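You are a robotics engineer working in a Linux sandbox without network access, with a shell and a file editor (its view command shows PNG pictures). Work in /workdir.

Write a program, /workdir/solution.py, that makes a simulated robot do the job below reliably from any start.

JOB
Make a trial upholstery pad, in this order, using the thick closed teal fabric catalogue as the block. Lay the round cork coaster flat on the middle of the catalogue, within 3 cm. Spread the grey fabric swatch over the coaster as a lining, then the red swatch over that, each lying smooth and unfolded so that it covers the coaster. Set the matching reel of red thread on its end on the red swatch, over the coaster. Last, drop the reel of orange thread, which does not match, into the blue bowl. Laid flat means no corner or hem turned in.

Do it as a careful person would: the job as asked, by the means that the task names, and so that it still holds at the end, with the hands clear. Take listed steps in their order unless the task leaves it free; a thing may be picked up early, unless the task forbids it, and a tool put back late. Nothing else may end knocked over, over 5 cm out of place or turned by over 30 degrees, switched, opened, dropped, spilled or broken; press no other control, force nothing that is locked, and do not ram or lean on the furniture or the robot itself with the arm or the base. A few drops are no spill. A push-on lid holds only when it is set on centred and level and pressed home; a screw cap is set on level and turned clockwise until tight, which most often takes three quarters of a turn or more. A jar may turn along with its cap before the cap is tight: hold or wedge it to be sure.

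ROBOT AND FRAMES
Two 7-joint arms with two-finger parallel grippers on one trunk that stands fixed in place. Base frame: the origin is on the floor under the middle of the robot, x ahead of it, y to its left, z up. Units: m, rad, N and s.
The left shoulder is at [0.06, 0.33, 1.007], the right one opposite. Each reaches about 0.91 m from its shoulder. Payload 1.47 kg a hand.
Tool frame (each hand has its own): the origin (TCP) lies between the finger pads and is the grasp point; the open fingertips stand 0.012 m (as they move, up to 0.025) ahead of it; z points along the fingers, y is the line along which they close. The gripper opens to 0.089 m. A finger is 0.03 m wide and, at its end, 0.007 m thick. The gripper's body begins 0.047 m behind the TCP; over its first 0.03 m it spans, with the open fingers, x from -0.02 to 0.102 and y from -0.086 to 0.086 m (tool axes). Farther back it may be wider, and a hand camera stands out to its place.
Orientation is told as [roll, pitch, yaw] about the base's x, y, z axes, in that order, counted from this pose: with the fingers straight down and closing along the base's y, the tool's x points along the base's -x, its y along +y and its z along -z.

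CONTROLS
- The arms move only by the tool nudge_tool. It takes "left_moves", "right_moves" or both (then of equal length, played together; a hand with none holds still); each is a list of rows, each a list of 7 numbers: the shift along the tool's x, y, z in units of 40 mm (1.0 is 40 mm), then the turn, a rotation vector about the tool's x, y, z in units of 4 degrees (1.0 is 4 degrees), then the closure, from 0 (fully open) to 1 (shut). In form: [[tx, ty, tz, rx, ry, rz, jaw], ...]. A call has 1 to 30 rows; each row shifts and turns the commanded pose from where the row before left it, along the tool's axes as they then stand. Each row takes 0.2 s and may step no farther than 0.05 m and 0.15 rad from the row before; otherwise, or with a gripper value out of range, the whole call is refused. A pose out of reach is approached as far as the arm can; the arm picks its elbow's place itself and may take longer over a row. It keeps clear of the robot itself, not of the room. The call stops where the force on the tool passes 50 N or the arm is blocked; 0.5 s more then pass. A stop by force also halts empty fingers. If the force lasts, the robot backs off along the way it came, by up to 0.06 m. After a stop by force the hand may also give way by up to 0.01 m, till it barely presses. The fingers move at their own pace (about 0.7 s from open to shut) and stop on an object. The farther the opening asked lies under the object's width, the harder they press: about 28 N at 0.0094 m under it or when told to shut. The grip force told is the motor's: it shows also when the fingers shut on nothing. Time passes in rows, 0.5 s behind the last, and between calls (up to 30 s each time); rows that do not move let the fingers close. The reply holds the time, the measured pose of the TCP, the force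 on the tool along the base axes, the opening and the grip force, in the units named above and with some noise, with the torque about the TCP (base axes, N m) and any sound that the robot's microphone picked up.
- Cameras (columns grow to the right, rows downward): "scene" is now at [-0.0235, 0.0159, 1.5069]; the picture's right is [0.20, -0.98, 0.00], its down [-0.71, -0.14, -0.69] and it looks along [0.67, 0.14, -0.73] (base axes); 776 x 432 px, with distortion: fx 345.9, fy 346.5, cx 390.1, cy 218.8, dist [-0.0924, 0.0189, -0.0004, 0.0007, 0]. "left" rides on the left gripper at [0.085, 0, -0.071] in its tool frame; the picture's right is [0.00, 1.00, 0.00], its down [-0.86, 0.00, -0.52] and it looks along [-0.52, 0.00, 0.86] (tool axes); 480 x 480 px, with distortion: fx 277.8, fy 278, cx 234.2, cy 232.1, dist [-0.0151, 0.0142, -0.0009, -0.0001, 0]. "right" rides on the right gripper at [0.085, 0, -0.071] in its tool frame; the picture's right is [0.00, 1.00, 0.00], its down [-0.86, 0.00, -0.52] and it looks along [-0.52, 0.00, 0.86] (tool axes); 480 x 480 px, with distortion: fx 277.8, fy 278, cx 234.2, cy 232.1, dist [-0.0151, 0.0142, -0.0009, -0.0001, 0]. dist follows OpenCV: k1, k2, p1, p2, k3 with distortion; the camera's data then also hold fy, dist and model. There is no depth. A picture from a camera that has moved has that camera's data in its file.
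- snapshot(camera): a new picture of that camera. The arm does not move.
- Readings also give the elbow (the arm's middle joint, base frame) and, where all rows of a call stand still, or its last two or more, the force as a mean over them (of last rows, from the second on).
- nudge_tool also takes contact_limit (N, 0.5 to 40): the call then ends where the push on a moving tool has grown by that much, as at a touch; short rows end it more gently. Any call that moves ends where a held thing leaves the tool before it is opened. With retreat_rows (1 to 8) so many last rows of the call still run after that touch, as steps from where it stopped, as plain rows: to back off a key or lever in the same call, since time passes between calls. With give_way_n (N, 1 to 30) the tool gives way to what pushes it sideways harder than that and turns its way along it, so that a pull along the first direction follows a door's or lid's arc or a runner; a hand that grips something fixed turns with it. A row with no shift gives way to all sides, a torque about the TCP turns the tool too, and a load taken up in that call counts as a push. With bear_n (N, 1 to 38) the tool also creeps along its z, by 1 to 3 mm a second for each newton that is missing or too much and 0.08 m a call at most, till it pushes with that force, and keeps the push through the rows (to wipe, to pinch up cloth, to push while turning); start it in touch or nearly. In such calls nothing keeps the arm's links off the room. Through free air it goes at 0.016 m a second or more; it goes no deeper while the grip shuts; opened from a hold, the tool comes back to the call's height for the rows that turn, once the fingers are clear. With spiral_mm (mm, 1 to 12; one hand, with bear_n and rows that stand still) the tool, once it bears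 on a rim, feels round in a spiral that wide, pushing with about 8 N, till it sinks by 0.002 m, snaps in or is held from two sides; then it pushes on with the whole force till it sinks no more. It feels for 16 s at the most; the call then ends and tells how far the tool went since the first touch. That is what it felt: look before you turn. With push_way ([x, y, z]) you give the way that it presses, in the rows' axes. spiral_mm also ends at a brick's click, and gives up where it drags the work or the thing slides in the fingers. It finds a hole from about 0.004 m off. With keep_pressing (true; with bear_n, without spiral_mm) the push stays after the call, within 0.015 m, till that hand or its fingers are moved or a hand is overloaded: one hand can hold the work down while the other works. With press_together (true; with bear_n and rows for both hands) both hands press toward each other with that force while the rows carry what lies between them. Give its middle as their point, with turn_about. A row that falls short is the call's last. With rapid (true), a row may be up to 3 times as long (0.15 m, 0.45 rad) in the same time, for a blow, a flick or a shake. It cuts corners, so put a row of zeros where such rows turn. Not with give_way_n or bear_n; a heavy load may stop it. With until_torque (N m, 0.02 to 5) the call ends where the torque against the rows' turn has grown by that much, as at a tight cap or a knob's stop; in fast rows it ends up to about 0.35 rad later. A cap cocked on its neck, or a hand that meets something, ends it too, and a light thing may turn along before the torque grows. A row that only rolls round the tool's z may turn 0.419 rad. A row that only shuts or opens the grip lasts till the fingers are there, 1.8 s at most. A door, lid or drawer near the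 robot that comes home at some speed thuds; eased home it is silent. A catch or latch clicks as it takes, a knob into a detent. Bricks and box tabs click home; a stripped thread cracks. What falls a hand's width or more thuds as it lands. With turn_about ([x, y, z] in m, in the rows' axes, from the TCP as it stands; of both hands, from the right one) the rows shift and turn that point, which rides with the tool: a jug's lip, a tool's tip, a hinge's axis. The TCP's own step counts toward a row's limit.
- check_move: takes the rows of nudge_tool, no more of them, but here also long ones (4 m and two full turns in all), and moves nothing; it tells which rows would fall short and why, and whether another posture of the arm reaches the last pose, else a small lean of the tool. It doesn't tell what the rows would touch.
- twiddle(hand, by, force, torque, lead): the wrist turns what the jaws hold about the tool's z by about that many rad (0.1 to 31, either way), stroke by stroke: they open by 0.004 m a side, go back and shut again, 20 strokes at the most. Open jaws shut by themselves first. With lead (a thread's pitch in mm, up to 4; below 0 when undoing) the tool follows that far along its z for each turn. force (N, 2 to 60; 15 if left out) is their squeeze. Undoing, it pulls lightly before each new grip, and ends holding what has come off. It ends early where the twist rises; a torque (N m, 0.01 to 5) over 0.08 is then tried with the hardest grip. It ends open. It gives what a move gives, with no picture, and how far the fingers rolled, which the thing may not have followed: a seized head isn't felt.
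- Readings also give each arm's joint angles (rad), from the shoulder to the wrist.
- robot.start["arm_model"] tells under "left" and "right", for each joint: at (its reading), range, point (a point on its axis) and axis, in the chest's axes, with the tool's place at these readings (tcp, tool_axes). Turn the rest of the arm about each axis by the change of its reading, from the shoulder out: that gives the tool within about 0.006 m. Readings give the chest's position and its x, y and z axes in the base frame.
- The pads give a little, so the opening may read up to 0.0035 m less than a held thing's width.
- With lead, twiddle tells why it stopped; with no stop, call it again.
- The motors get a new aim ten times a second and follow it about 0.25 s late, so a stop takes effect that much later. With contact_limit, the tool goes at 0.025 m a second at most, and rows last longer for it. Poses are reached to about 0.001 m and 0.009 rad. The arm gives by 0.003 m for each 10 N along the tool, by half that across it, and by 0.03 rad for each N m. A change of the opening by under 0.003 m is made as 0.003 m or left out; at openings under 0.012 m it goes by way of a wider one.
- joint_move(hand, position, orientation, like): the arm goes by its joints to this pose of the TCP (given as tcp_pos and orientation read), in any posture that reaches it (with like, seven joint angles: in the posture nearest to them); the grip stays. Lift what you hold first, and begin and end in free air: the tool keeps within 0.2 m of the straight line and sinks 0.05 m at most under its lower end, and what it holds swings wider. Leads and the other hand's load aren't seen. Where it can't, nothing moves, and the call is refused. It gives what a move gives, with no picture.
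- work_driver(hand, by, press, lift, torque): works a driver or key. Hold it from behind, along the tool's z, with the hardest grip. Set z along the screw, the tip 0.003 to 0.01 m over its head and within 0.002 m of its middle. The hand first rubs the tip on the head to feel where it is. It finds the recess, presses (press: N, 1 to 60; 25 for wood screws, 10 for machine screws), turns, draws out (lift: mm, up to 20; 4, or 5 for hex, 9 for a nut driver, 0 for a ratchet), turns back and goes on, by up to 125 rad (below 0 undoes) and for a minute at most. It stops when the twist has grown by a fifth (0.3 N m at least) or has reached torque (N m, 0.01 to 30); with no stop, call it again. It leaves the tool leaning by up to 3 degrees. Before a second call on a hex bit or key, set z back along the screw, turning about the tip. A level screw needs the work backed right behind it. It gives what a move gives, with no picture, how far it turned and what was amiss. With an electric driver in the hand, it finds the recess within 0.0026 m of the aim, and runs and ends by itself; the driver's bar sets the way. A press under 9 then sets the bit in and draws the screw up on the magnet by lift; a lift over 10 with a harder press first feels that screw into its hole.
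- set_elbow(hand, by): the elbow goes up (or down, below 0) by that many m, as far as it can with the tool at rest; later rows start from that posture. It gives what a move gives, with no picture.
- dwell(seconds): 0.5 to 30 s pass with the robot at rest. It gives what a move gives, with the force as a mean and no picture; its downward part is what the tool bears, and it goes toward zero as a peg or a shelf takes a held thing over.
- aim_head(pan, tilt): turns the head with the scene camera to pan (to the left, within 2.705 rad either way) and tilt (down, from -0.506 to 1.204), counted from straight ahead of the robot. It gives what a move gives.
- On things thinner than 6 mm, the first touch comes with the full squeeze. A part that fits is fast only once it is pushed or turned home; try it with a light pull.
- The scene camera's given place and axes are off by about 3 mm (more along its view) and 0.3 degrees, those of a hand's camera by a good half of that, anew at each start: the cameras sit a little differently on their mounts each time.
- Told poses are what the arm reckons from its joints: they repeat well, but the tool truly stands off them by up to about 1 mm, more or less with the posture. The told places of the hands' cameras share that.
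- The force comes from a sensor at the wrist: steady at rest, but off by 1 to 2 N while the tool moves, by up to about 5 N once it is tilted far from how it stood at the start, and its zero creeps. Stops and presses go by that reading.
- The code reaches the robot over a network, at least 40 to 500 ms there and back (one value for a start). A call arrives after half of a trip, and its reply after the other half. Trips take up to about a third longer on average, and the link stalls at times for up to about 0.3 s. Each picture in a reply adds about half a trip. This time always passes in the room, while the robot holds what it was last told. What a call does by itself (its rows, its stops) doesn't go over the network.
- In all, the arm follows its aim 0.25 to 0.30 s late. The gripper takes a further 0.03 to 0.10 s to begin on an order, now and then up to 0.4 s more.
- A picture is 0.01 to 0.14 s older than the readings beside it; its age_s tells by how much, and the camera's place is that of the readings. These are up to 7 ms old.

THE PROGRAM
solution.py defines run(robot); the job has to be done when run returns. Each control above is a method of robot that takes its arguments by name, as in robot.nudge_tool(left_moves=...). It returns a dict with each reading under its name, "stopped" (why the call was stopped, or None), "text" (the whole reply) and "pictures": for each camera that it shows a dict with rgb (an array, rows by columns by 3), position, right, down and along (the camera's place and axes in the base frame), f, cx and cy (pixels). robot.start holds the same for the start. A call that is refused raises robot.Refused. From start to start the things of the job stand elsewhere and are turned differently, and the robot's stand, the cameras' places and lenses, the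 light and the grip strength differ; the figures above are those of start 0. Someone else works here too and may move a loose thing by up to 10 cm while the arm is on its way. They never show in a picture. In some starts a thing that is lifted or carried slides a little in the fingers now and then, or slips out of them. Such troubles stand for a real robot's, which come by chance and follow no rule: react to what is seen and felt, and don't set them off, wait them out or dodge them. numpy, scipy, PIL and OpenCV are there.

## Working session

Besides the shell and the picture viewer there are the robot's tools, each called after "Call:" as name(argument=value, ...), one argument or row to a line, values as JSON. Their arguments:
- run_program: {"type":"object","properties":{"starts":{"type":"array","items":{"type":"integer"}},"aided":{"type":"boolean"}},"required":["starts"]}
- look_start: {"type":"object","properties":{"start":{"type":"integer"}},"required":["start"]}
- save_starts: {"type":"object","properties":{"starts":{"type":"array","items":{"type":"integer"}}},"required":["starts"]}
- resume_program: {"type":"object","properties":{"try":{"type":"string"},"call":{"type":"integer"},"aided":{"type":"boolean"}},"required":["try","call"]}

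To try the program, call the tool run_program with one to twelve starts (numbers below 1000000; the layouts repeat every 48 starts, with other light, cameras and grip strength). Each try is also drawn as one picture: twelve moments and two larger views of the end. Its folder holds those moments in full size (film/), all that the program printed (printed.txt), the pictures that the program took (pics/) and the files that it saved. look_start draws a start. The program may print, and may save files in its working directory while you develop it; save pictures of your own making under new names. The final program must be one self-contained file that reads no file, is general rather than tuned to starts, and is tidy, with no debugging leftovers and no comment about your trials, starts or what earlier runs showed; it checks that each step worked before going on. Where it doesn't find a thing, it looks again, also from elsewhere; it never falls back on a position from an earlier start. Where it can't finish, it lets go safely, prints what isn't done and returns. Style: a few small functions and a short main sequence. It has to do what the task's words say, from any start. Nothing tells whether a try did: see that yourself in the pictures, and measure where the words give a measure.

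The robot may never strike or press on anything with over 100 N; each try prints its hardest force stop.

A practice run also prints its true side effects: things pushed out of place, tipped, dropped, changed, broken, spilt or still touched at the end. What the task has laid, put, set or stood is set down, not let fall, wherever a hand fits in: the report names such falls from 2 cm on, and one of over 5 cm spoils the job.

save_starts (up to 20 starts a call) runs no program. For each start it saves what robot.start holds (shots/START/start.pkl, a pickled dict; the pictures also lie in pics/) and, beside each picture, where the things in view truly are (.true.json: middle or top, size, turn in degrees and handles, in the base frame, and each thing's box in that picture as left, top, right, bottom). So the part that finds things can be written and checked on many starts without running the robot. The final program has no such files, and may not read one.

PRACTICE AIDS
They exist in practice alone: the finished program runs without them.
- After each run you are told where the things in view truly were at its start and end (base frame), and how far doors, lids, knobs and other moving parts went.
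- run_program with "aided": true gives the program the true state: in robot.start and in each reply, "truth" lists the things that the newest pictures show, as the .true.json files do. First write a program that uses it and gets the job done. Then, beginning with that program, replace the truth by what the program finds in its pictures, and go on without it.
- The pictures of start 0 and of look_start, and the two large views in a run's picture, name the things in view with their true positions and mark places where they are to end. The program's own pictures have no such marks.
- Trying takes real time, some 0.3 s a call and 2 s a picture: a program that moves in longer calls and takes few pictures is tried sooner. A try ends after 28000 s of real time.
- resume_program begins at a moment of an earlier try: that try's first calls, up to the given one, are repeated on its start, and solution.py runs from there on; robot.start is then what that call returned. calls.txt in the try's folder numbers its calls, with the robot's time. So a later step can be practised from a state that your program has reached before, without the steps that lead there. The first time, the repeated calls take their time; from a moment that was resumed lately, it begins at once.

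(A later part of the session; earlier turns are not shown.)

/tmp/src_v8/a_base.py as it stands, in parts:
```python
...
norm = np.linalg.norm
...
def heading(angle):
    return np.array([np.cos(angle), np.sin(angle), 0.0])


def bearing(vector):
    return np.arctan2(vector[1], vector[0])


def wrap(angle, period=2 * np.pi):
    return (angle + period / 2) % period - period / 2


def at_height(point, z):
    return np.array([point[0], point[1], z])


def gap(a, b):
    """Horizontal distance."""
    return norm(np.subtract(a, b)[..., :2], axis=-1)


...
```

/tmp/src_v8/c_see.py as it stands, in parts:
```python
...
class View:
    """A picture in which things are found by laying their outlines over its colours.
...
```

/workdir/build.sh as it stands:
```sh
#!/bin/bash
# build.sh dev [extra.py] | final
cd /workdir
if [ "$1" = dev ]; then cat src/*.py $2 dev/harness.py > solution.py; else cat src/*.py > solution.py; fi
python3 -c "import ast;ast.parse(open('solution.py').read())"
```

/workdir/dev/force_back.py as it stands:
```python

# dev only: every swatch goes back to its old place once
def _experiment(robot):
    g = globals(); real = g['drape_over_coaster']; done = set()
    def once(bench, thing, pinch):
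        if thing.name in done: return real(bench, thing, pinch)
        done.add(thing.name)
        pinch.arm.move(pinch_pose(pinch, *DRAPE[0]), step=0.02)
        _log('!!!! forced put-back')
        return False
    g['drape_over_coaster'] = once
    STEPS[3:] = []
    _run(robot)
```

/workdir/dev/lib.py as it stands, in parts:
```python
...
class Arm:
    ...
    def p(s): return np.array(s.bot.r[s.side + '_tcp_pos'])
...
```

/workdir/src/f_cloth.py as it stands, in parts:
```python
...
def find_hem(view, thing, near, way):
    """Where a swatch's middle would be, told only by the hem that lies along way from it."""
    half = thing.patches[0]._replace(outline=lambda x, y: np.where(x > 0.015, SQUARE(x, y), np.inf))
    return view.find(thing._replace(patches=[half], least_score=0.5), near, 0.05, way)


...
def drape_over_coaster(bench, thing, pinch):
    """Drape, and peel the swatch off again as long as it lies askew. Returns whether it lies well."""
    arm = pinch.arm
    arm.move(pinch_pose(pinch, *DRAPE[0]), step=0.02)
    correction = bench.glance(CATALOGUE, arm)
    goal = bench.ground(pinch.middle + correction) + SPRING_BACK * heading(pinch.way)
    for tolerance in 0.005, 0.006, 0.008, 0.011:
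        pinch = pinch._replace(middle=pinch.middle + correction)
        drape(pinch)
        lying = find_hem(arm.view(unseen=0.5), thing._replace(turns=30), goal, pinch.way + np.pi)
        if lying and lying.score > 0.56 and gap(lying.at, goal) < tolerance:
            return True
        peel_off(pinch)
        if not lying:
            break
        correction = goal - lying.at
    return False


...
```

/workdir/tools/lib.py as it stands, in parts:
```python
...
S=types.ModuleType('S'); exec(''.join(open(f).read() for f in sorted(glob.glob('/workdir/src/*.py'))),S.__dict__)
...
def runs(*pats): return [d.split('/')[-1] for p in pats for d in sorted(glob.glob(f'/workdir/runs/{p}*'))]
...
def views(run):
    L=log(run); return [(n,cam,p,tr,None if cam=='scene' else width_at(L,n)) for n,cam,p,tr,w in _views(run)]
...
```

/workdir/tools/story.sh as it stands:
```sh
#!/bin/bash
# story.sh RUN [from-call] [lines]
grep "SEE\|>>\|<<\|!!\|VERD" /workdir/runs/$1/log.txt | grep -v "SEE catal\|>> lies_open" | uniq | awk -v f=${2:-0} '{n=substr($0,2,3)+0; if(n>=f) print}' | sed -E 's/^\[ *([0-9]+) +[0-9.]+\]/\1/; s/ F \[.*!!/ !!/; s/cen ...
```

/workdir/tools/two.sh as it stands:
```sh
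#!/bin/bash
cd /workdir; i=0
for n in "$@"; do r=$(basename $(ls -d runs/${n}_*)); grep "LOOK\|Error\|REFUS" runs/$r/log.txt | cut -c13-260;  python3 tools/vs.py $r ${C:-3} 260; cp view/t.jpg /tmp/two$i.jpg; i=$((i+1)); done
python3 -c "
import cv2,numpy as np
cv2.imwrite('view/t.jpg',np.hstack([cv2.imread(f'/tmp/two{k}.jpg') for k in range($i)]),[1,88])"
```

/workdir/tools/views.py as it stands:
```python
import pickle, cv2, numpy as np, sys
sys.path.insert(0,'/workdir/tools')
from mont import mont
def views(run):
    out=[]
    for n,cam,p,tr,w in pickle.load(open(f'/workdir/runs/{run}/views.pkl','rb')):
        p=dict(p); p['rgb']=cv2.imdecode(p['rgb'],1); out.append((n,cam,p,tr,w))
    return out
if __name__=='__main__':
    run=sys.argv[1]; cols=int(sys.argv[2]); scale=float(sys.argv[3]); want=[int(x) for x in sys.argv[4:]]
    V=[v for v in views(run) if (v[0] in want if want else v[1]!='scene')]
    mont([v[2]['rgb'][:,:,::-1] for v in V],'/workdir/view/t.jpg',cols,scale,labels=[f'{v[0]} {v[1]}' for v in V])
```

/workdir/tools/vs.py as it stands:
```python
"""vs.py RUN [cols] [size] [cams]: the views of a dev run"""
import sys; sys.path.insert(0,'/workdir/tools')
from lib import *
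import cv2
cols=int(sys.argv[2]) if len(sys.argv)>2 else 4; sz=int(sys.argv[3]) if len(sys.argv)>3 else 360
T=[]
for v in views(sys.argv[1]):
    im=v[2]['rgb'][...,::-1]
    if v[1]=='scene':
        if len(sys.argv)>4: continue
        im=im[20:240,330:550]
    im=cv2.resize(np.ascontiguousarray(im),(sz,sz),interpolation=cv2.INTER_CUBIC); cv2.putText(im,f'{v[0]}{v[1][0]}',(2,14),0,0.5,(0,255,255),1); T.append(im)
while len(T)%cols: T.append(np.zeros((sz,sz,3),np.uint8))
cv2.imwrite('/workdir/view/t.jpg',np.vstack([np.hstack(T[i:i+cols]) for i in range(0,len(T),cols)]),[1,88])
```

Call:
resume_program(
  try="041_start108",
  call=107,
  aided=true,
)

```text
start 108: the program ran to its end; ended at 233 s after 12 calls; force stops 0; side effects: none; picture: runs/065_start108/film.png
truly, at the start (base frame, m): coaster middle [0.621, 0.377, 0.753], turned 51.0 degrees; fabric catalogue middle [0.599, -0.043, 0.764], turned 3.0 degrees; fabric swatch middle [0.846, 0.039, 0.751], its own corners [[0.779, 0.103, 0.751], [0.783, -0.026, 0.751], [0.912, -0.024, 0.751], [0.908, 0.105, 0.751]], 100% lying open; coaster top [0.621, 0.377, 0.756], turned 51.0 degrees; fabric swatch middle [0.846, -0.121, 0.751], its own corners [[0.784, -0.052, 0.752], [0.778, -0.182, 0.751], [0.907, -0.189, 0.751], [0.913, -0.059, 0.751]], 100% lying open; thread spool middle [0.754, -0.273, 0.771], turned 8.0 degrees; thread spool middle [0.546, -0.295, 0.771], turned -83.0 degrees; slop bowl middle [0.575, -0.595, 0.793], turned -74.0 degrees
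truly, at the end (base frame, m): coaster middle [0.603, -0.044, 0.781], turned 80.0 degrees; fabric catalogue middle [0.599, -0.043, 0.764], turned 3.0 degrees; fabric swatch middle [0.6, -0.045, 0.783], its own corners [[0.524, 0.006, 0.779], [0.551, -0.121, 0.779], [0.677, -0.094, 0.779], [0.647, 0.032, 0.779]], 100% lying open; coaster top [0.603, -0.044, 0.784], turned 80.0 degrees; fabric swatch middle [0.594, -0.049, 0.785], its own corners [[0.515, -0.004, 0.78], [0.553, -0.127, 0.78], [0.67, -0.097, 0.781], [0.639, 0.028, 0.781]], 100% lying open; thread spool middle [0.754, -0.273, 0.771], turned 8.0 degrees; thread spool middle [0.546, -0.295, 0.771], turned -83.0 degrees; slop bowl middle [0.575, -0.595, 0.793], turned -74.0 degrees; fabric catalogue cover middle [0.599, -0.04, 0.776], turned to -0.0 degrees (shut 0.0, open 178.0); sewing drawer middle [0.72, -0.003, 0.637], slid to 0.0 (shut 0.0, open 0.32); spare sofa leg middle [0.85, -0.31, 0.879], turned -86.0 degrees
truly, parts that move: fabric catalogue cover turns from 0 (shut) to 178 (open) degrees: -0 at the start, -0 to -0 on the way, -0 at the end; sewing drawer slides from 0 (shut) to 320 (open) mm: 0 at the start, 0 to 0 on the way, 0 at the end; sticky lint roll turns from 0 (shut) to 360 (open) degrees: -0 at the start, -0 to -0 on the way, -0 at the end; dial turns from 0 (shut) to 355 (open) degrees: 0 at the start, 0 to 0 on the way, 0 at the end
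```

Call:
resume_program(
  try="048_start128",
  call=64,
  aided=true,
)

```text
start 128: the program ran to its end; ended at 133 s after 12 calls; force stops 0; side effects: none; picture: runs/066_start128/film.png
truly, at the start (base frame, m): coaster middle [0.612, 0.442, 0.753], turned -15.0 degrees; fabric catalogue middle [0.548, 0.061, 0.764], turned -78.0 degrees; fabric swatch middle [0.796, 0.089, 0.751], its own corners [[0.729, 0.153, 0.751], [0.733, 0.024, 0.751], [0.862, 0.026, 0.751], [0.858, 0.155, 0.751]], 100% lying open; coaster top [0.612, 0.442, 0.756], turned -15.0 degrees; fabric swatch middle [0.796, -0.071, 0.751], its own corners [[0.734, -0.003, 0.752], [0.728, -0.132, 0.751], [0.857, -0.139, 0.751], [0.863, -0.01, 0.751]], 100% lying open; thread spool middle [0.497, -0.121, 0.771], turned 20.0 degrees; thread spool middle [0.604, -0.219, 0.771], turned -20.0 degrees; slop bowl middle [0.593, -0.523, 0.793], turned 166.0 degrees; fabric catalogue cover middle [0.551, 0.061, 0.776], turned to -0.0 degrees (shut 0.0, open 178.0)
truly, at the end (base frame, m): fabric catalogue middle [0.548, 0.061, 0.764], turned -78.0 degrees; fabric swatch middle [0.561, 0.069, 0.784], its own corners [[0.478, 0.099, 0.779], [0.535, -0.014, 0.779], [0.648, 0.044, 0.778], [0.579, 0.153, 0.779]], 99% lying open; coaster top [0.551, 0.059, 0.784], turned 7.0 degrees; fabric swatch middle [0.796, -0.071, 0.751], its own corners [[0.734, -0.003, 0.752], [0.728, -0.132, 0.751], [0.857, -0.139, 0.751], [0.863, -0.01, 0.751]], 100% lying open; thread spool middle [0.497, -0.121, 0.771], turned 20.0 degrees; thread spool middle [0.604, -0.219, 0.771], turned -20.0 degrees; slop bowl middle [0.593, -0.523, 0.793], turned 166.0 degrees; fabric catalogue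 cover middle [0.551, 0.061, 0.776], turned to -0.0 degrees (shut 0.0, open 178.0); sewing drawer middle [0.67, 0.047, 0.637], slid to 0.0 (shut 0.0, open 0.32); fabric swatch middle [0.796, 0.249, 0.751], its own corners [[0.736, 0.32, 0.751], [0.726, 0.19, 0.751], [0.855, 0.179, 0.751], [0.865, 0.308, 0.752]], 100% lying open
truly, parts that move: fabric catalogue cover turns from 0 (shut) to 178 (open) degrees: -0 at the start, -0 to -0 on the way, -0 at the end; sewing drawer slides from 0 (shut) to 320 (open) mm: 0 at the start, 0 to 0 on the way, 0 at the end; sticky lint roll turns from 0 (shut) to 360 (open) degrees: -0 at the start, -0 to -0 on the way, -0 at the end; dial turns from 0 (shut) to 355 (open) degrees: 0 at the start, 0 to 0 on the way, 0 at the end
```

Call:
resume_program(
  try="048_start129",
  call=64,
  aided=true,
)

```text
start 129: the program ran to its end; ended at 136 s after 12 calls; force stops 0; side effects: none; picture: runs/067_start129/film.png
truly, at the start (base frame, m): coaster middle [0.63, 0.405, 0.753], turned -122.0 degrees; fabric catalogue middle [0.545, 0.043, 0.764], turned -152.0 degrees; fabric swatch middle [0.796, 0.089, 0.751], its own corners [[0.729, 0.153, 0.751], [0.733, 0.024, 0.751], [0.862, 0.026, 0.751], [0.858, 0.155, 0.751]], 100% lying open; coaster top [0.63, 0.405, 0.756], turned -122.0 degrees; fabric swatch middle [0.796, -0.071, 0.751], its own corners [[0.734, -0.003, 0.752], [0.728, -0.132, 0.751], [0.857, -0.139, 0.751], [0.863, -0.01, 0.751]], 100% lying open; thread spool middle [0.478, -0.122, 0.771], turned -57.0 degrees; thread spool middle [0.614, -0.15, 0.771], turned -77.0 degrees; slop bowl middle [0.553, -0.564, 0.793], turned -124.0 degrees; fabric catalogue cover middle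 [0.547, 0.04, 0.776], turned to -0.0 degrees (shut 0.0, open 178.0)
truly, at the end (base frame, m): fabric catalogue middle [0.545, 0.043, 0.764], turned -152.0 degrees; fabric swatch middle [0.549, 0.047, 0.784], its own corners [[0.583, 0.13, 0.779], [0.465, 0.078, 0.779], [0.518, -0.039, 0.779], [0.633, 0.02, 0.779]], 100% lying open; coaster top [0.544, 0.042, 0.784], turned -100.0 degrees; fabric swatch middle [0.796, -0.071, 0.751], its own corners [[0.734, -0.003, 0.752], [0.728, -0.132, 0.751], [0.857, -0.139, 0.751], [0.863, -0.01, 0.751]], 100% lying open; thread spool middle [0.478, -0.122, 0.771], turned -57.0 degrees; thread spool middle [0.614, -0.15, 0.771], turned -77.0 degrees; slop bowl middle [0.553, -0.564, 0.793], turned -124.0 degrees; fabric catalogue cover middle [0.547, 0.04, 0.776], turned to -0.0 degrees (shut 0.0, open 178.0); sewing drawer middle [0.67, 0.047, 0.637], slid to 0.0 (shut 0.0, open 0.32); fabric swatch middle [0.796, 0.249, 0.751], its own corners [[0.736, 0.32, 0.751], [0.726, 0.19, 0.751], [0.855, 0.179, 0.751], [0.865, 0.308, 0.752]], 100% lying open
truly, parts that move: fabric catalogue cover turns from 0 (shut) to 178 (open) degrees: -0 at the start, -0 to -0 on the way, -0 at the end; sewing drawer slides from 0 (shut) to 320 (open) mm: 0 at the start, 0 to 0 on the way, 0 at the end; sticky lint roll turns from 0 (shut) to 360 (open) degrees: -0 at the start, -0 to -0 on the way, -0 at the end; dial turns from 0 (shut) to 355 (open) degrees: 0 at the start, 0 to 0 on the way, 0 at the end
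```

Call:
resume_program(
  try="048_start131",
  call=99,
  aided=true,
)

```text
start 131: the program ran to its end; ended at 209 s after 12 calls; force stops 0; side effects: none; picture: runs/068_start131/film.png
truly, at the start (base frame, m): coaster middle [0.652, 0.364, 0.753], turned -45.0 degrees; fabric catalogue middle [0.617, -0.039, 0.764], turned -88.0 degrees; fabric swatch middle [0.796, 0.089, 0.751], its own corners [[0.729, 0.153, 0.751], [0.733, 0.024, 0.751], [0.862, 0.026, 0.751], [0.858, 0.155, 0.751]], 100% lying open; coaster top [0.652, 0.364, 0.756], turned -45.0 degrees; fabric swatch middle [0.796, -0.071, 0.751], its own corners [[0.734, -0.003, 0.752], [0.728, -0.132, 0.751], [0.857, -0.139, 0.751], [0.863, -0.01, 0.751]], 100% lying open; thread spool middle [0.509, -0.239, 0.771], turned -77.0 degrees; thread spool middle [0.687, -0.186, 0.771], turned -9.0 degrees; slop bowl middle [0.574, -0.454, 0.793], turned -9.0 degrees; fabric catalogue cover middle [0.621, -0.039, 0.776], turned to -0.0 degrees (shut 0.0, open 178.0); spare sofa leg middle [0.8, -0.26, 0.879], turned -86.0 degrees
truly, at the end (base frame, m): coaster middle [0.615, -0.039, 0.781], turned -10.0 degrees; fabric catalogue middle [0.617, -0.039, 0.764], turned -88.0 degrees; fabric swatch middle [0.613, -0.043, 0.783], its own corners [[0.54, 0.01, 0.779], [0.562, -0.117, 0.779], [0.689, -0.094, 0.779], [0.661, 0.032, 0.779]], 100% lying open; coaster top [0.615, -0.039, 0.784], turned -10.0 degrees; fabric swatch middle [0.611, -0.045, 0.786], its own corners [[0.532, 0.002, 0.78], [0.567, -0.123, 0.78], [0.686, -0.093, 0.781], [0.656, 0.032, 0.78]], 100% lying open; thread spool middle [0.509, -0.239, 0.771], turned -77.0 degrees; thread spool middle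 [0.687, -0.186, 0.771], turned -9.0 degrees; slop bowl middle [0.574, -0.454, 0.793], turned -9.0 degrees; fabric catalogue cover middle [0.621, -0.039, 0.776], turned to -0.0 degrees (shut 0.0, open 178.0); spare corner block middle [0.8, -0.26, 0.769], turned -86.0 degrees; sewing drawer middle [0.67, 0.047, 0.637], slid to 0.0 (shut 0.0, open 0.32); lid middle [0.94, -0.1, 0.839], turned -90.0 degrees
truly, parts that move: fabric catalogue cover turns from 0 (shut) to 178 (open) degrees: -0 at the start, -0 to -0 on the way, -0 at the end; sewing drawer slides from 0 (shut) to 320 (open) mm: 0 at the start, 0 to 0 on the way, 0 at the end; sticky lint roll turns from 0 (shut) to 360 (open) degrees: -0 at the start, -0 to -0 on the way, -0 at the end; dial turns from 0 (shut) to 355 (open) degrees: 0 at the start, 0 to 0 on the way, 0 at the end
```

Call:
resume_program(
  try="049_start136",
  call=99,
  aided=true,
)

```text
start 136: the program ran to its end; ended at 224 s after 12 calls; force stops 0; side effects: none; picture: runs/069_start136/film.png
truly, at the start (base frame, m): coaster middle [0.584, 0.34, 0.753], turned 86.0 degrees; fabric catalogue middle [0.565, 0.04, 0.764], turned 94.0 degrees; fabric swatch middle [0.846, 0.139, 0.751], its own corners [[0.779, 0.203, 0.751], [0.783, 0.074, 0.751], [0.912, 0.076, 0.751], [0.908, 0.205, 0.751]], 100% lying open; coaster top [0.584, 0.34, 0.756], turned 86.0 degrees; fabric swatch middle [0.846, -0.021, 0.751], its own corners [[0.784, 0.047, 0.752], [0.778, -0.082, 0.751], [0.907, -0.089, 0.751], [0.913, 0.04, 0.751]], 100% lying open; thread spool middle [0.556, -0.334, 0.771], turned 6.0 degrees; thread spool middle [0.507, -0.202, 0.771], turned -49.0 degrees; slop bowl middle [0.6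, -0.526, 0.793], turned -93.0 degrees; fabric catalogue cover middle [0.561, 0.04, 0.776], turned to -0.0 degrees (shut 0.0, open 178.0)
truly, at the end (base frame, m): coaster middle [0.567, 0.039, 0.781], turned 105.0 degrees; fabric catalogue middle [0.565, 0.04, 0.764], turned 94.0 degrees; fabric swatch middle [0.564, 0.041, 0.783], its own corners [[0.49, 0.093, 0.779], [0.513, -0.034, 0.779], [0.64, -0.01, 0.779], [0.613, 0.116, 0.779]], 100% lying open; coaster top [0.567, 0.039, 0.784], turned 105.0 degrees; fabric swatch middle [0.566, 0.034, 0.785], its own corners [[0.491, 0.088, 0.781], [0.515, -0.039, 0.78], [0.637, -0.02, 0.779], [0.618, 0.107, 0.78]], 100% lying open; thread spool middle [0.556, -0.334, 0.771], turned 6.0 degrees; thread spool middle [0.507, -0.202, 0.771], turned -49.0 degrees; slop bowl middle [0.6, -0.526, 0.793], turned -93.0 degrees; fabric catalogue cover middle [0.561, 0.04, 0.776], turned to -0.0 degrees (shut 0.0, open 178.0); sewing drawer middle [0.72, 0.097, 0.637], slid to 0.0 (shut 0.0, open 0.32); spare sofa leg middle [0.85, -0.21, 0.879], turned -86.0 degrees
truly, parts that move: fabric catalogue cover turns from 0 (shut) to 178 (open) degrees: -0 at the start, -0 to -0 on the way, -0 at the end; sewing drawer slides from 0 (shut) to 320 (open) mm: 0 at the start, 0 to 0 on the way, 0 at the end; sticky lint roll turns from 0 (shut) to 360 (open) degrees: -0 at the start, -0 to -0 on the way, -0 at the end; dial turns from 0 (shut) to 355 (open) degrees: 0 at the start, 0 to 0 on the way, 0 at the end
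```

Call:
resume_program(
  try="050_start146",
  call=101,
  aided=true,
)

```text
start 146: the program ran to its end; ended at 205 s after 12 calls; force stops 0; side effects: none; picture: runs/070_start146/film.png
truly, at the start (base frame, m): coaster middle [0.544, 0.41, 0.753], turned -28.0 degrees; fabric catalogue middle [0.658, 0.021, 0.764], turned -91.0 degrees; fabric swatch middle [0.846, 0.139, 0.751], its own corners [[0.779, 0.203, 0.751], [0.783, 0.074, 0.751], [0.912, 0.076, 0.751], [0.908, 0.205, 0.751]], 100% lying open; coaster top [0.544, 0.41, 0.756], turned -28.0 degrees; fabric swatch middle [0.846, -0.021, 0.751], its own corners [[0.784, 0.048, 0.752], [0.778, -0.082, 0.751], [0.907, -0.089, 0.751], [0.913, 0.041, 0.751]], 100% lying open; thread spool middle [0.576, -0.253, 0.771], turned -138.0 degrees; thread spool middle [0.655, -0.287, 0.771], turned -177.0 degrees; slop bowl middle [0.619, -0.493, 0.793], turned -159.0 degrees
truly, at the end (base frame, m): coaster middle [0.66, 0.018, 0.781], turned 7.0 degrees; fabric catalogue middle [0.658, 0.021, 0.764], turned -91.0 degrees; fabric swatch middle [0.66, 0.018, 0.783], its own corners [[0.597, 0.084, 0.779], [0.596, -0.045, 0.779], [0.724, -0.046, 0.779], [0.722, 0.083, 0.779]], 100% lying open; coaster top [0.66, 0.018, 0.784], turned 7.0 degrees; fabric swatch middle [0.646, 0.015, 0.785], its own corners [[0.568, 0.063, 0.779], [0.601, -0.062, 0.779], [0.722, -0.034, 0.783], [0.692, 0.09, 0.779]], 100% lying open; thread spool middle [0.576, -0.253, 0.771], turned -138.0 degrees; thread spool middle [0.655, -0.287, 0.771], turned -177.0 degrees; slop bowl middle [0.619, -0.493, 0.793], turned -159.0 degrees; fabric catalogue cover middle [0.661, 0.021, 0.776], turned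 to -0.0 degrees (shut 0.0, open 178.0); spare sofa leg middle [0.85, -0.21, 0.879], turned -86.0 degrees; sewing drawer middle [0.72, 0.097, 0.637], slid to 0.0 (shut 0.0, open 0.32); spare corner block middle [0.85, -0.21, 0.769], turned -86.0 degrees; lid middle [0.99, -0.05, 0.839], turned -90.0 degrees
truly, parts that move: fabric catalogue cover turns from 0 (shut) to 178 (open) degrees: -0 at the start, -0 to -0 on the way, -0 at the end; sewing drawer slides from 0 (shut) to 320 (open) mm: 0 at the start, 0 to 0 on the way, 0 at the end; sticky lint roll turns from 0 (shut) to 360 (open) degrees: -0 at the start, -0 to -0 on the way, -0 at the end; dial turns from 0 (shut) to 355 (open) degrees: 0 at the start, 0 to 0 on the way, 0 at the end
```

```bash
cd /workdir && C=1 tools/two.sh 065 066 067 068 069 070
```

```text
 LOOK down [ 4. -0. -1.] open 1.0 top 0.789 sides [130. 129. 129. 126.]
 LOOK down [-1. -7.  6.] open 0.88 top 0.812 sides [120. 107. 128. 128.]
 LOOK released [ 3. -0. -1.] open 1.0 top 0.788 sides [130. 129. 130. 126.]
 LOOK released [-3. -4.  1.] open 1.0 top 0.791 sides [129. 121. 129. 128.]
 LOOK down [ 8. 10.  3.] open 0.89 top 0.797 sides [126. 127. 127.  95.]
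 LOOK released [9. 8. 0.] open 0.99 top 0.791 sides [127. 127. 129. 115.]
 LOOK down [8. 9. 4.] open 0.88 top 0.806 sides [126. 128. 128.  91.]
 LOOK released [4. 7. 0.] open 1.0 top 0.791 sides [129. 128. 129. 121.]
 LOOK down [-2. -4. -1.] open 1.0 top 0.789 sides [129. 129. 130. 124.]
 LOOK down [-4. -9.  5.] open 0.91 top 0.804 sides [127. 105. 127. 128.]
 LOOK released [-2. -4. -1.] open 1.0 top 0.789 sides [129. 129. 129. 123.]
 LOOK released [-4. -6.  2.] open 1.0 top 0.791 sides [130. 123. 129. 128.]
 LOOK down [-1.  3. -1.] open 1.0 top 0.788 sides [129. 129. 130. 126.]
 LOOK down [ 1. -6.  7.] open 0.88 top 0.808 sides [127. 100. 127. 129.]
 LOOK released [-2.  3. -1.] open 1.0 top 0.788 sides [129. 129. 129. 125.]
 LOOK released [-0. -4.  1.] open 1.0 top 0.791 sides [129. 123. 128. 128.]
 LOOK down [ 1. -1. -1.] open 1.0 top 0.786 sides [130. 129. 129. 125.]
 LOOK down [-9. -5.  7.] open 0.83 top 0.831 sides [122. 107. 126. 127.]
 LOOK released [ 1. -1. -1.] open 1.0 top 0.786 sides [129. 128. 129. 125.]
 LOOK released [-13.  -4.   1.] open 1.0 top 0.792 sides [129. 124. 128. 127.]
```

View /workdir/view/t.jpg

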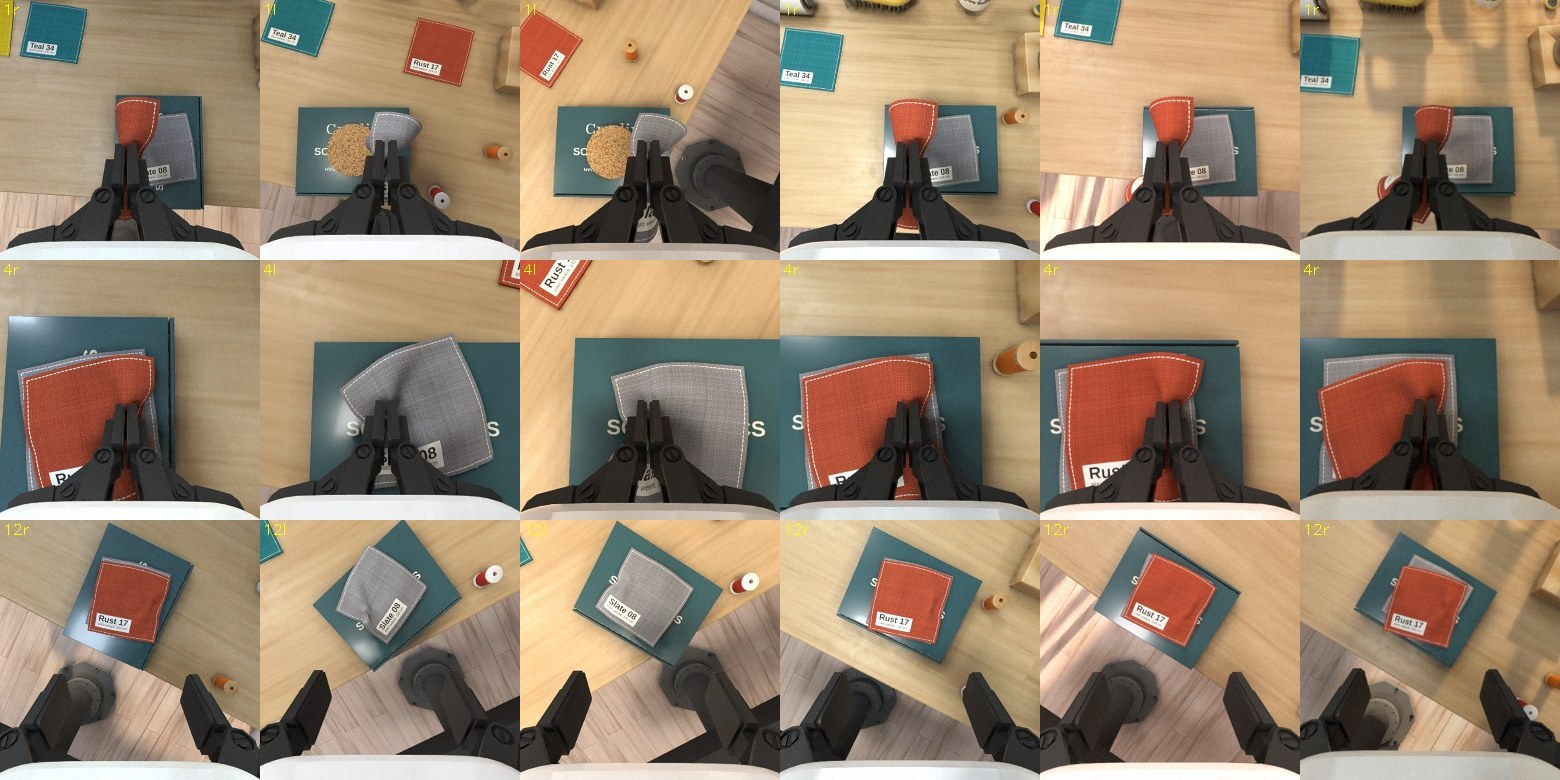

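```bash
cd /workdir && cat > tools/hemnew.py <<'E'
import sys; sys.path.insert(0,'/workdir/tools')
from lib import *
for run in runs('062','063','065','066','067','068','069','070'):
    v=views(run)[1]; p=v[2]
    t=max((t for t in v[3] if t['name']=='fabric swatch'),key=lambda t:t['top_z'])
    thing=S.GREY if v[1]=='left' else S.RED
    az=S.bearing(np.array(p['right']))+np.pi/2; way=az-np.pi/2 if v[1]=='left' else az+np.pi/2
    cs=np.array(t['own_corners']); free=cs[np.argsort(-(cs-cs.mean(0))@S.heading(way))[:2]]
    e=free[0]-free[1]; nrm=np.cross(e,S.UP); nrm/=np.linalg.norm(nrm); nrm*=np.sign(nrm@S.heading(way))
    true=free.mean(0)-0.065*nrm; tt=np.degrees(S.wrap(S.bearing(nrm)-way))
    f=S.find_hem(S.View(p,0.002,0.5),thing._replace(turns=30),S.at_height(t['centre'],0.784),way)
    print(run,thing.name,'true turn %.0f'%tt,('%.2f err %.0f turn %.0f'%(f.score,S.gap(f.at,true)*1000,np.degrees(S.wrap(f.turn-way)))) if f else None)
E
python3 tools/hemnew.py
```

```text
062_start227 red swatch true turn 2 0.63 err 2 turn -1
063_start207 grey swatch true turn 27 0.78 err 5 turn 19
065_start108 red swatch true turn 11 0.58 err 8 turn 6
066_start128 grey swatch true turn 16 0.77 err 1 turn 19
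067_start129 grey swatch true turn -5 0.64 err 4 turn -2
068_start131 red swatch true turn 12 0.58 err 7 turn 7
069_start136 red swatch true turn 5 0.61 err 4 turn 1
070_start146 red swatch true turn 17 0.55 err 2 turn 9
```

```bash
cd /workdir && sed -i 's/lying.score > 0.56/lying.score > 0.53/' src/f_cloth.py && ./build.sh dev dev/force_back.py && grep -n "0.53" solution.py
```

```text
796:        if lying and lying.score > 0.53 and gap(lying.at, goal) < tolerance:
```

Call:
run_program(
  starts=[172,173,176,184,194,195],
  aided=true,
)

```text
start 172: the program ran to its end; ended at 527 s after 241 calls; force stops 0; side effects: none; picture: runs/071_start172/film.png
truly, at the start (base frame, m): coaster middle [0.661, 0.385, 0.753], turned 10.0 degrees; fabric catalogue middle [0.574, 0.146, 0.764], turned -126.0 degrees; fabric swatch middle [0.796, 0.039, 0.751], its own corners [[0.729, 0.103, 0.751], [0.733, -0.026, 0.751], [0.862, -0.024, 0.751], [0.858, 0.105, 0.751]], 100% lying open; coaster top [0.661, 0.385, 0.756], turned 10.0 degrees; fabric swatch middle [0.796, -0.121, 0.751], its own corners [[0.734, -0.052, 0.752], [0.728, -0.182, 0.751], [0.857, -0.189, 0.751], [0.863, -0.059, 0.751]], 100% lying open; thread spool middle [0.463, -0.383, 0.771], turned -70.0 degrees; thread spool middle [0.496, -0.227, 0.771], turned 119.0 degrees; slop bowl middle [0.622, -0.251, 0.793], turned 35.0 degrees; spare sofa leg middle [0.8, -0.31, 0.879], turned -86.0 degrees; fabric catalogue cover middle [0.577, 0.144, 0.776], turned to -0.0 degrees (shut 0.0, open 178.0)
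truly, at the end (base frame, m): fabric catalogue middle [0.574, 0.146, 0.764], turned -126.0 degrees; fabric swatch middle [0.581, 0.145, 0.783], its own corners [[0.494, 0.119, 0.779], [0.608, 0.059, 0.779], [0.668, 0.172, 0.779], [0.551, 0.229, 0.779]], 100% lying open; coaster top [0.575, 0.144, 0.784], turned 33.0 degrees; fabric swatch middle [0.577, 0.15, 0.786], its own corners [[0.487, 0.147, 0.779], [0.583, 0.062, 0.779], [0.666, 0.152, 0.78], [0.571, 0.239, 0.779]], 99% lying open; thread spool middle [0.463, -0.383, 0.771], turned -70.0 degrees; thread spool middle [0.496, -0.227, 0.771], turned 119.0 degrees; slop bowl middle [0.622, -0.251, 0.793], turned 35.0 degrees
truly, parts that move: fabric catalogue cover turns from 0 (shut) to 178 (open) degrees: -0 at the start, -0 to -0 on the way, -0 at the end; sticky lint roll turns from 0 (shut) to 360 (open) degrees: -0 at the start, -0 to -0 on the way, -0 at the end; sewing drawer slides from 0 (shut) to 320 (open) mm: 0 at the start, 0 to 0 on the way, 0 at the end; dial turns from 0 (shut) to 355 (open) degrees: 0 at the start, 0 to 0 on the way, 0 at the end

start 173: the program ran to its end; ended at 401 s after 194 calls; force stops 0; side effects: none; picture: runs/071_start173/film.png
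truly, at the start (base frame, m): coaster middle [0.634, 0.163, 0.753], turned 176.0 degrees; fabric catalogue middle [0.554, -0.077, 0.764], turned -165.0 degrees; fabric swatch middle [0.796, 0.039, 0.751], its own corners [[0.729, 0.103, 0.751], [0.733, -0.026, 0.751], [0.862, -0.024, 0.751], [0.858, 0.105, 0.751]], 100% lying open; coaster top [0.634, 0.163, 0.756], turned 176.0 degrees; fabric swatch middle [0.796, -0.121, 0.751], its own corners [[0.734, -0.053, 0.752], [0.728, -0.182, 0.751], [0.857, -0.189, 0.751], [0.863, -0.06, 0.751]], 100% lying open; thread spool middle [0.564, -0.24, 0.771], turned 28.0 degrees; thread spool middle [0.65, -0.301, 0.771], turned 136.0 degrees; slop bowl middle [0.514, -0.62, 0.793], turned -13.0 degrees; fabric catalogue cover middle [0.555, -0.08, 0.776], turned to -0.0 degrees (shut 0.0, open 178.0)
truly, at the end (base frame, m): fabric catalogue middle [0.554, -0.077, 0.764], turned -165.0 degrees; fabric swatch middle [0.56, -0.078, 0.783], its own corners [[0.595, 0.007, 0.779], [0.477, -0.046, 0.779], [0.526, -0.161, 0.779], [0.644, -0.108, 0.779]], 100% lying open; coaster top [0.557, -0.079, 0.784], turned -154.0 degrees; fabric swatch middle [0.554, -0.082, 0.786], its own corners [[0.469, -0.049, 0.78], [0.524, -0.165, 0.781], [0.636, -0.117, 0.78], [0.585, 0.001, 0.781]], 99% lying open; thread spool middle [0.564, -0.24, 0.771], turned 28.0 degrees; thread spool middle [0.65, -0.301, 0.771], turned 136.0 degrees; slop bowl middle [0.514, -0.62, 0.793], turned -13.0 degrees
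truly, parts that move: fabric catalogue cover turns from 0 (shut) to 178 (open) degrees: -0 at the start, -0 to -0 on the way, -0 at the end; sewing drawer slides from 0 (shut) to 320 (open) mm: 0 at the start, 0 to 0 on the way, 0 at the end; sticky lint roll turns from 0 (shut) to 360 (open) degrees: -0 at the start, -0 to -0 on the way, -0 at the end; dial turns from 0 (shut) to 355 (open) degrees: 0 at the start, 0 to 0 on the way, 0 at the end

start 176: the program ran to its end; ended at 319 s after 168 calls; force stops 0; side effects: none; picture: runs/071_start176/film.png
truly, at the start (base frame, m): coaster middle [0.612, 0.442, 0.753], turned -15.0 degrees; fabric catalogue middle [0.548, 0.061, 0.764], turned -78.0 degrees; fabric swatch middle [0.796, 0.089, 0.751], its own corners [[0.729, 0.153, 0.751], [0.733, 0.024, 0.751], [0.862, 0.026, 0.751], [0.858, 0.155, 0.751]], 100% lying open; coaster top [0.612, 0.442, 0.756], turned -15.0 degrees; fabric swatch middle [0.796, -0.071, 0.751], its own corners [[0.734, -0.003, 0.752], [0.728, -0.132, 0.751], [0.857, -0.139, 0.751], [0.863, -0.01, 0.751]], 100% lying open; thread spool middle [0.497, -0.121, 0.771], turned 20.0 degrees; thread spool middle [0.604, -0.219, 0.771], turned -20.0 degrees; slop bowl middle [0.593, -0.523, 0.793], turned 166.0 degrees; fabric catalogue cover middle [0.551, 0.061, 0.776], turned to -0.0 degrees (shut 0.0, open 178.0); spare sofa leg middle [0.8, -0.26, 0.879], turned -86.0 degrees
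truly, at the end (base frame, m): fabric catalogue middle [0.548, 0.061, 0.764], turned -78.0 degrees; fabric swatch middle [0.549, 0.057, 0.783], its own corners [[0.475, 0.111, 0.779], [0.497, -0.017, 0.779], [0.623, 0.004, 0.779], [0.6, 0.131, 0.779]], 100% lying open; coaster top [0.549, 0.062, 0.784], turned 7.0 degrees; fabric swatch middle [0.551, 0.063, 0.785], its own corners [[0.473, 0.109, 0.781], [0.508, -0.015, 0.781], [0.628, 0.017, 0.78], [0.594, 0.141, 0.779]], 100% lying open; thread spool middle [0.497, -0.121, 0.771], turned 20.0 degrees; thread spool middle [0.604, -0.219, 0.771], turned -20.0 degrees; slop bowl middle [0.593, -0.523, 0.793], turned 166.0 degrees
truly, parts that move: fabric catalogue cover turns from 0 (shut) to 178 (open) degrees: -0 at the start, -0 to -0 on the way, -0 at the end; sewing drawer slides from 0 (shut) to 320 (open) mm: 0 at the start, 0 to 0 on the way, 0 at the end; sticky lint roll turns from 0 (shut) to 360 (open) degrees: -0 at the start, -0 to -0 on the way, -0 at the end; dial turns from 0 (shut) to 355 (open) degrees: 0 at the start, 0 to 0 on the way, 0 at the end

start 184: the program ran to its end; ended at 353 s after 162 calls; force stops 0; side effects: none; picture: runs/071_start184/film.png
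truly, at the start (base frame, m): coaster middle [0.584, 0.34, 0.753], turned 86.0 degrees; fabric catalogue middle [0.565, 0.04, 0.764], turned 94.0 degrees; fabric swatch middle [0.846, 0.139, 0.751], its own corners [[0.779, 0.203, 0.751], [0.783, 0.074, 0.751], [0.912, 0.076, 0.751], [0.908, 0.205, 0.751]], 100% lying open; coaster top [0.584, 0.34, 0.756], turned 86.0 degrees; fabric swatch middle [0.846, -0.021, 0.751], its own corners [[0.784, 0.047, 0.752], [0.778, -0.082, 0.751], [0.907, -0.089, 0.751], [0.913, 0.04, 0.751]], 100% lying open; thread spool middle [0.556, -0.334, 0.771], turned 6.0 degrees; thread spool middle [0.507, -0.202, 0.771], turned -49.0 degrees; slop bowl middle [0.6, -0.526, 0.793], turned -93.0 degrees; fabric catalogue cover middle [0.561, 0.04, 0.776], turned to -0.0 degrees (shut 0.0, open 178.0)
truly, at the end (base frame, m): fabric catalogue middle [0.565, 0.04, 0.764], turned 94.0 degrees; fabric swatch middle [0.572, 0.047, 0.783], its own corners [[0.5, 0.1, 0.779], [0.523, -0.027, 0.779], [0.647, -0.004, 0.779], [0.619, 0.123, 0.779]], 100% lying open; coaster top [0.569, 0.037, 0.784], turned 106.0 degrees; fabric swatch middle [0.571, 0.042, 0.786], its own corners [[0.502, 0.099, 0.781], [0.517, -0.029, 0.779], [0.641, -0.014, 0.78], [0.623, 0.114, 0.781]], 99% lying open; thread spool middle [0.556, -0.334, 0.771], turned 6.0 degrees; thread spool middle [0.507, -0.202, 0.771], turned -49.0 degrees; slop bowl middle [0.6, -0.526, 0.793], turned -93.0 degrees
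truly, parts that move: fabric catalogue cover turns from 0 (shut) to 178 (open) degrees: -0 at the start, -0 to -0 on the way, -0 at the end; sewing drawer slides from 0 (shut) to 320 (open) mm: 0 at the start, 0 to 0 on the way, 0 at the end; sticky lint roll turns from 0 (shut) to 360 (open) degrees: -0 at the start, -0 to -0 on the way, -0 at the end; dial turns from 0 (shut) to 355 (open) degrees: 0 at the start, 0 to 0 on the way, 0 at the end

start 194: the program ran to its end; ended at 388 s after 186 calls; force stops 0; side effects: none; picture: runs/071_start194/film.png
truly, at the start (base frame, m): coaster middle [0.544, 0.41, 0.753], turned -28.0 degrees; fabric catalogue middle [0.658, 0.021, 0.764], turned -91.0 degrees; fabric swatch middle [0.846, 0.139, 0.751], its own corners [[0.779, 0.203, 0.751], [0.783, 0.074, 0.751], [0.912, 0.076, 0.751], [0.908, 0.205, 0.751]], 100% lying open; coaster top [0.544, 0.41, 0.756], turned -28.0 degrees; fabric swatch middle [0.846, -0.021, 0.751], its own corners [[0.784, 0.048, 0.752], [0.778, -0.082, 0.751], [0.907, -0.089, 0.751], [0.913, 0.041, 0.751]], 100% lying open; thread spool middle [0.576, -0.253, 0.771], turned -138.0 degrees; thread spool middle [0.655, -0.287, 0.771], turned -177.0 degrees; slop bowl middle [0.619, -0.493, 0.793], turned -159.0 degrees; fabric catalogue cover middle [0.661, 0.021, 0.776], turned to -0.0 degrees (shut 0.0, open 178.0)
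truly, at the end (base frame, m): fabric catalogue middle [0.658, 0.021, 0.764], turned -91.0 degrees; fabric swatch middle [0.656, 0.03, 0.783], its own corners [[0.579, 0.079, 0.779], [0.61, -0.047, 0.779], [0.732, -0.019, 0.779], [0.7, 0.107, 0.779]], 100% lying open; coaster top [0.657, 0.023, 0.784], turned -1.0 degrees; fabric swatch middle [0.654, 0.012, 0.786], its own corners [[0.584, 0.07, 0.781], [0.601, -0.059, 0.779], [0.723, -0.045, 0.779], [0.708, 0.083, 0.781]], 99% lying open; thread spool middle [0.576, -0.253, 0.771], turned -138.0 degrees; thread spool middle [0.655, -0.287, 0.771], turned -177.0 degrees; slop bowl middle [0.619, -0.493, 0.793], turned -159.0 degrees
truly, parts that move: fabric catalogue cover turns from 0 (shut) to 178 (open) degrees: -0 at the start, -0 to -0 on the way, -0 at the end; sewing drawer slides from 0 (shut) to 320 (open) mm: 0 at the start, 0 to 0 on the way, 0 at the end; sticky lint roll turns from 0 (shut) to 360 (open) degrees: -0 at the start, -0 to -0 on the way, -0 at the end; dial turns from 0 (shut) to 355 (open) degrees: 0 at the start, 0 to 0 on the way, 0 at the end

start 195: the program ran to its end; ended at 343 s after 171 calls; force stops 0; side effects: none; picture: runs/071_start195/film.png
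truly, at the start (base frame, m): coaster middle [0.552, 0.323, 0.753], turned 71.0 degrees; fabric catalogue middle [0.547, 0.047, 0.764], turned 124.0 degrees; fabric swatch middle [0.796, 0.139, 0.751], its own corners [[0.729, 0.203, 0.751], [0.733, 0.074, 0.751], [0.862, 0.076, 0.751], [0.858, 0.205, 0.751]], 100% lying open; coaster top [0.552, 0.323, 0.756], turned 71.0 degrees; fabric swatch middle [0.796, -0.021, 0.751], its own corners [[0.734, 0.048, 0.752], [0.728, -0.082, 0.751], [0.857, -0.089, 0.751], [0.863, 0.041, 0.751]], 100% lying open; thread spool middle [0.459, -0.324, 0.771], turned -14.0 degrees; thread spool middle [0.652, -0.207, 0.771], turned 133.0 degrees; slop bowl middle [0.615, -0.463, 0.793], turned -82.0 degrees; fabric catalogue cover middle [0.544, 0.045, 0.776], turned to -0.0 degrees (shut 0.0, open 178.0)
truly, at the end (base frame, m): coaster middle [0.549, 0.039, 0.781], turned 98.0 degrees; fabric catalogue middle [0.547, 0.047, 0.764], turned 124.0 degrees; fabric swatch middle [0.552, 0.042, 0.783], its own corners [[0.563, 0.133, 0.779], [0.462, 0.051, 0.779], [0.54, -0.046, 0.779], [0.64, 0.035, 0.779]], 100% lying open; coaster top [0.549, 0.039, 0.784], turned 98.0 degrees; fabric swatch middle [0.552, 0.041, 0.786], its own corners [[0.465, 0.068, 0.78], [0.53, -0.044, 0.779], [0.636, 0.013, 0.779], [0.575, 0.126, 0.78]], 99% lying open; thread spool middle [0.459, -0.324, 0.771], turned -14.0 degrees; thread spool middle [0.652, -0.207, 0.771], turned 133.0 degrees; slop bowl middle [0.615, -0.463, 0.793], turned -82.0 degrees
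truly, parts that move: fabric catalogue cover turns from 0 (shut) to 178 (open) degrees: -0 at the start, -0 to -0 on the way, -0 at the end; sewing drawer slides from 0 (shut) to 320 (open) mm: 0 at the start, 0 to 0 on the way, 0 at the end; sticky lint roll turns from 0 (shut) to 360 (open) degrees: -0 at the start, -0 to -0 on the way, -0 at the end; dial turns from 0 (shut) to 355 (open) degrees: 0 at the start, 0 to 0 on the way, 0 at the end
```

```bash
cd /workdir && python3 tools/cloth.py 071 | cut -c1-260; python3 tools/pads.py 071
```

```text
172  || grey BACK P(114) .65[5,-2] .66[4,3] || red BACK || grey P(125) .65[7,-3] .65[5,-0] => [(10 1.0 0.79) (6 0.99 0.793)] slips 0
173  || grey BACK P(112) .58[9,-6] .58[5,-3] || red BACK || grey P(104) .62[7,-5] => [(11 1.0 0.79) (7 0.99 0.792)] slips 0
176  || grey BACK P(125) .69[6,-3] || red BACK || grey P(124) .64[4,1] => [(10 1.0 0.788) (10 1.0 0.792)] slips 0
184  || grey BACK P(108) .78[8,4] || red BACK || grey P(126) .73[11,10] .73[6,0] => [(5 1.0 0.788) (9 0.99 0.793)] slips 2
194  || grey BACK P(123) .61[9,-9] .62[5,-4] || red BACK || grey P(122) .75[6,13] .73[5,-3] => [(8 1.0 0.789) (4 0.99 0.793)] slips 0
195  || grey BACK P(120) .64[9,-1] .64[6,1] || red BACK || grey P(122) .63[9,-4] .62[6,0] => [(10 1.0 0.789) (8 0.99 0.792)] slips 0
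grey 6 first drape along/across: median [ 8.196 -2.609] sd [1.491 3.984]
red 6 first drape along/across: median [ 7.143 -1.114] sd [2.172 6.978]
```

View /workdir/view/t.jpg

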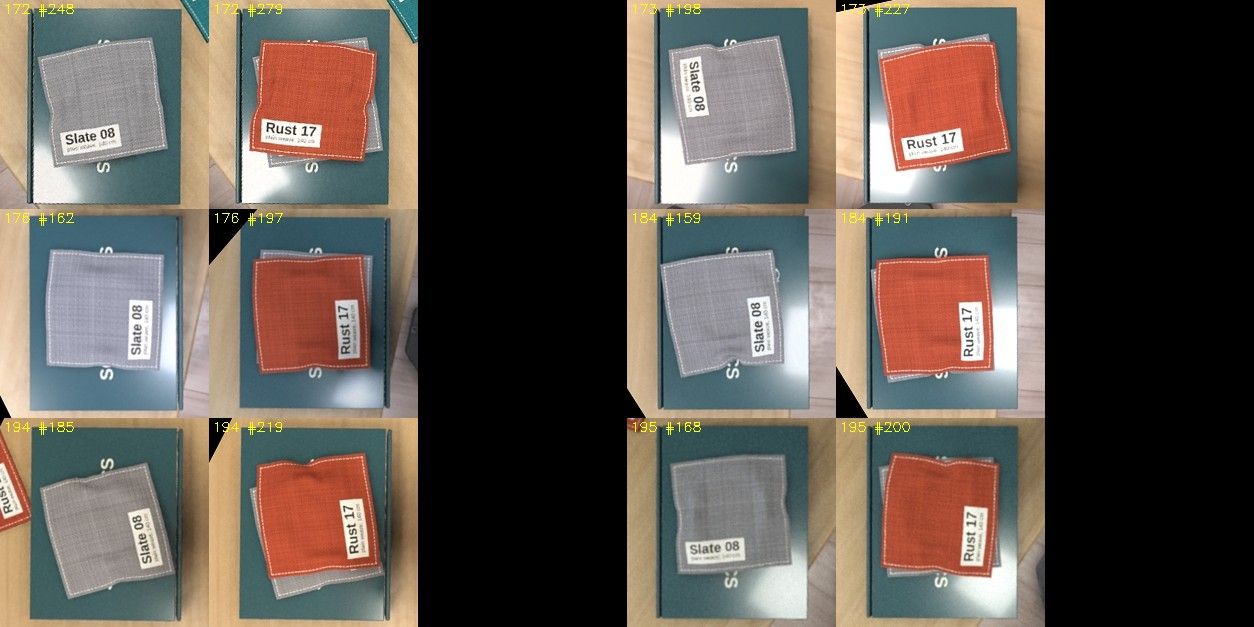

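```bash
cd /workdir && tools/story.sh 071_start172 0 200 | grep ">>\|RAISED\|!!\|NO " | cut -c1-150 | head -40; ./build.sh final; md5sum solution.py; wc -l solution.py; cp -r src /tmp/src_v9; python3 -m pyflakes solution.py 2>/dev/null; grep -n "truth\|open(\|_log" solution.py; awk 'length>120' solution.py | wc -l
```

```text
4 >> persist coaster
16 >> push_coaster 
29 >> push_coaster 
42 >> push_coaster 
53 >> push_coaster 
64 >> push_coaster 
75 >> push_coaster 
86 >> scoop_coaster 
95 >> set_coaster_down 
106 >> persist grey swatch
110 >> reach_for_hem 
120 >> pinch_up 
121 >> peel_off 
123 !!!! forced put-back
123 >> put_back 
123 >> drape 
125 >> release_and_pat 
131 >> persist coaster
144 >> reach_for_hem 
150 >> pinch_up 
151 >> peel_off 
152 >> drape_over_coaster 
154 >> drape 
157 >> peel_off 
158 >> drape 
161 >> release_and_pat 
171 >> persist red swatch
175 >> reach_for_hem 
181 >> pinch_up 
182 >> peel_off 
184 !!!! forced put-back
184 >> put_back 
184 >> drape 
186 >> release_and_pat 
192 >> persist grey swatch
209 >> reach_for_hem 
215 >> pinch_up 
216 >> peel_off 
217 >> drape_over_coaster 
219 >> drape 
84154eee860e47e94bc2414a1ca5752c  solution.py
1111 solution.py
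724:def lies_open(view, thing, swatch):
870:    flat = lies_open(bench.latest_view, thing, swatch)
0
```

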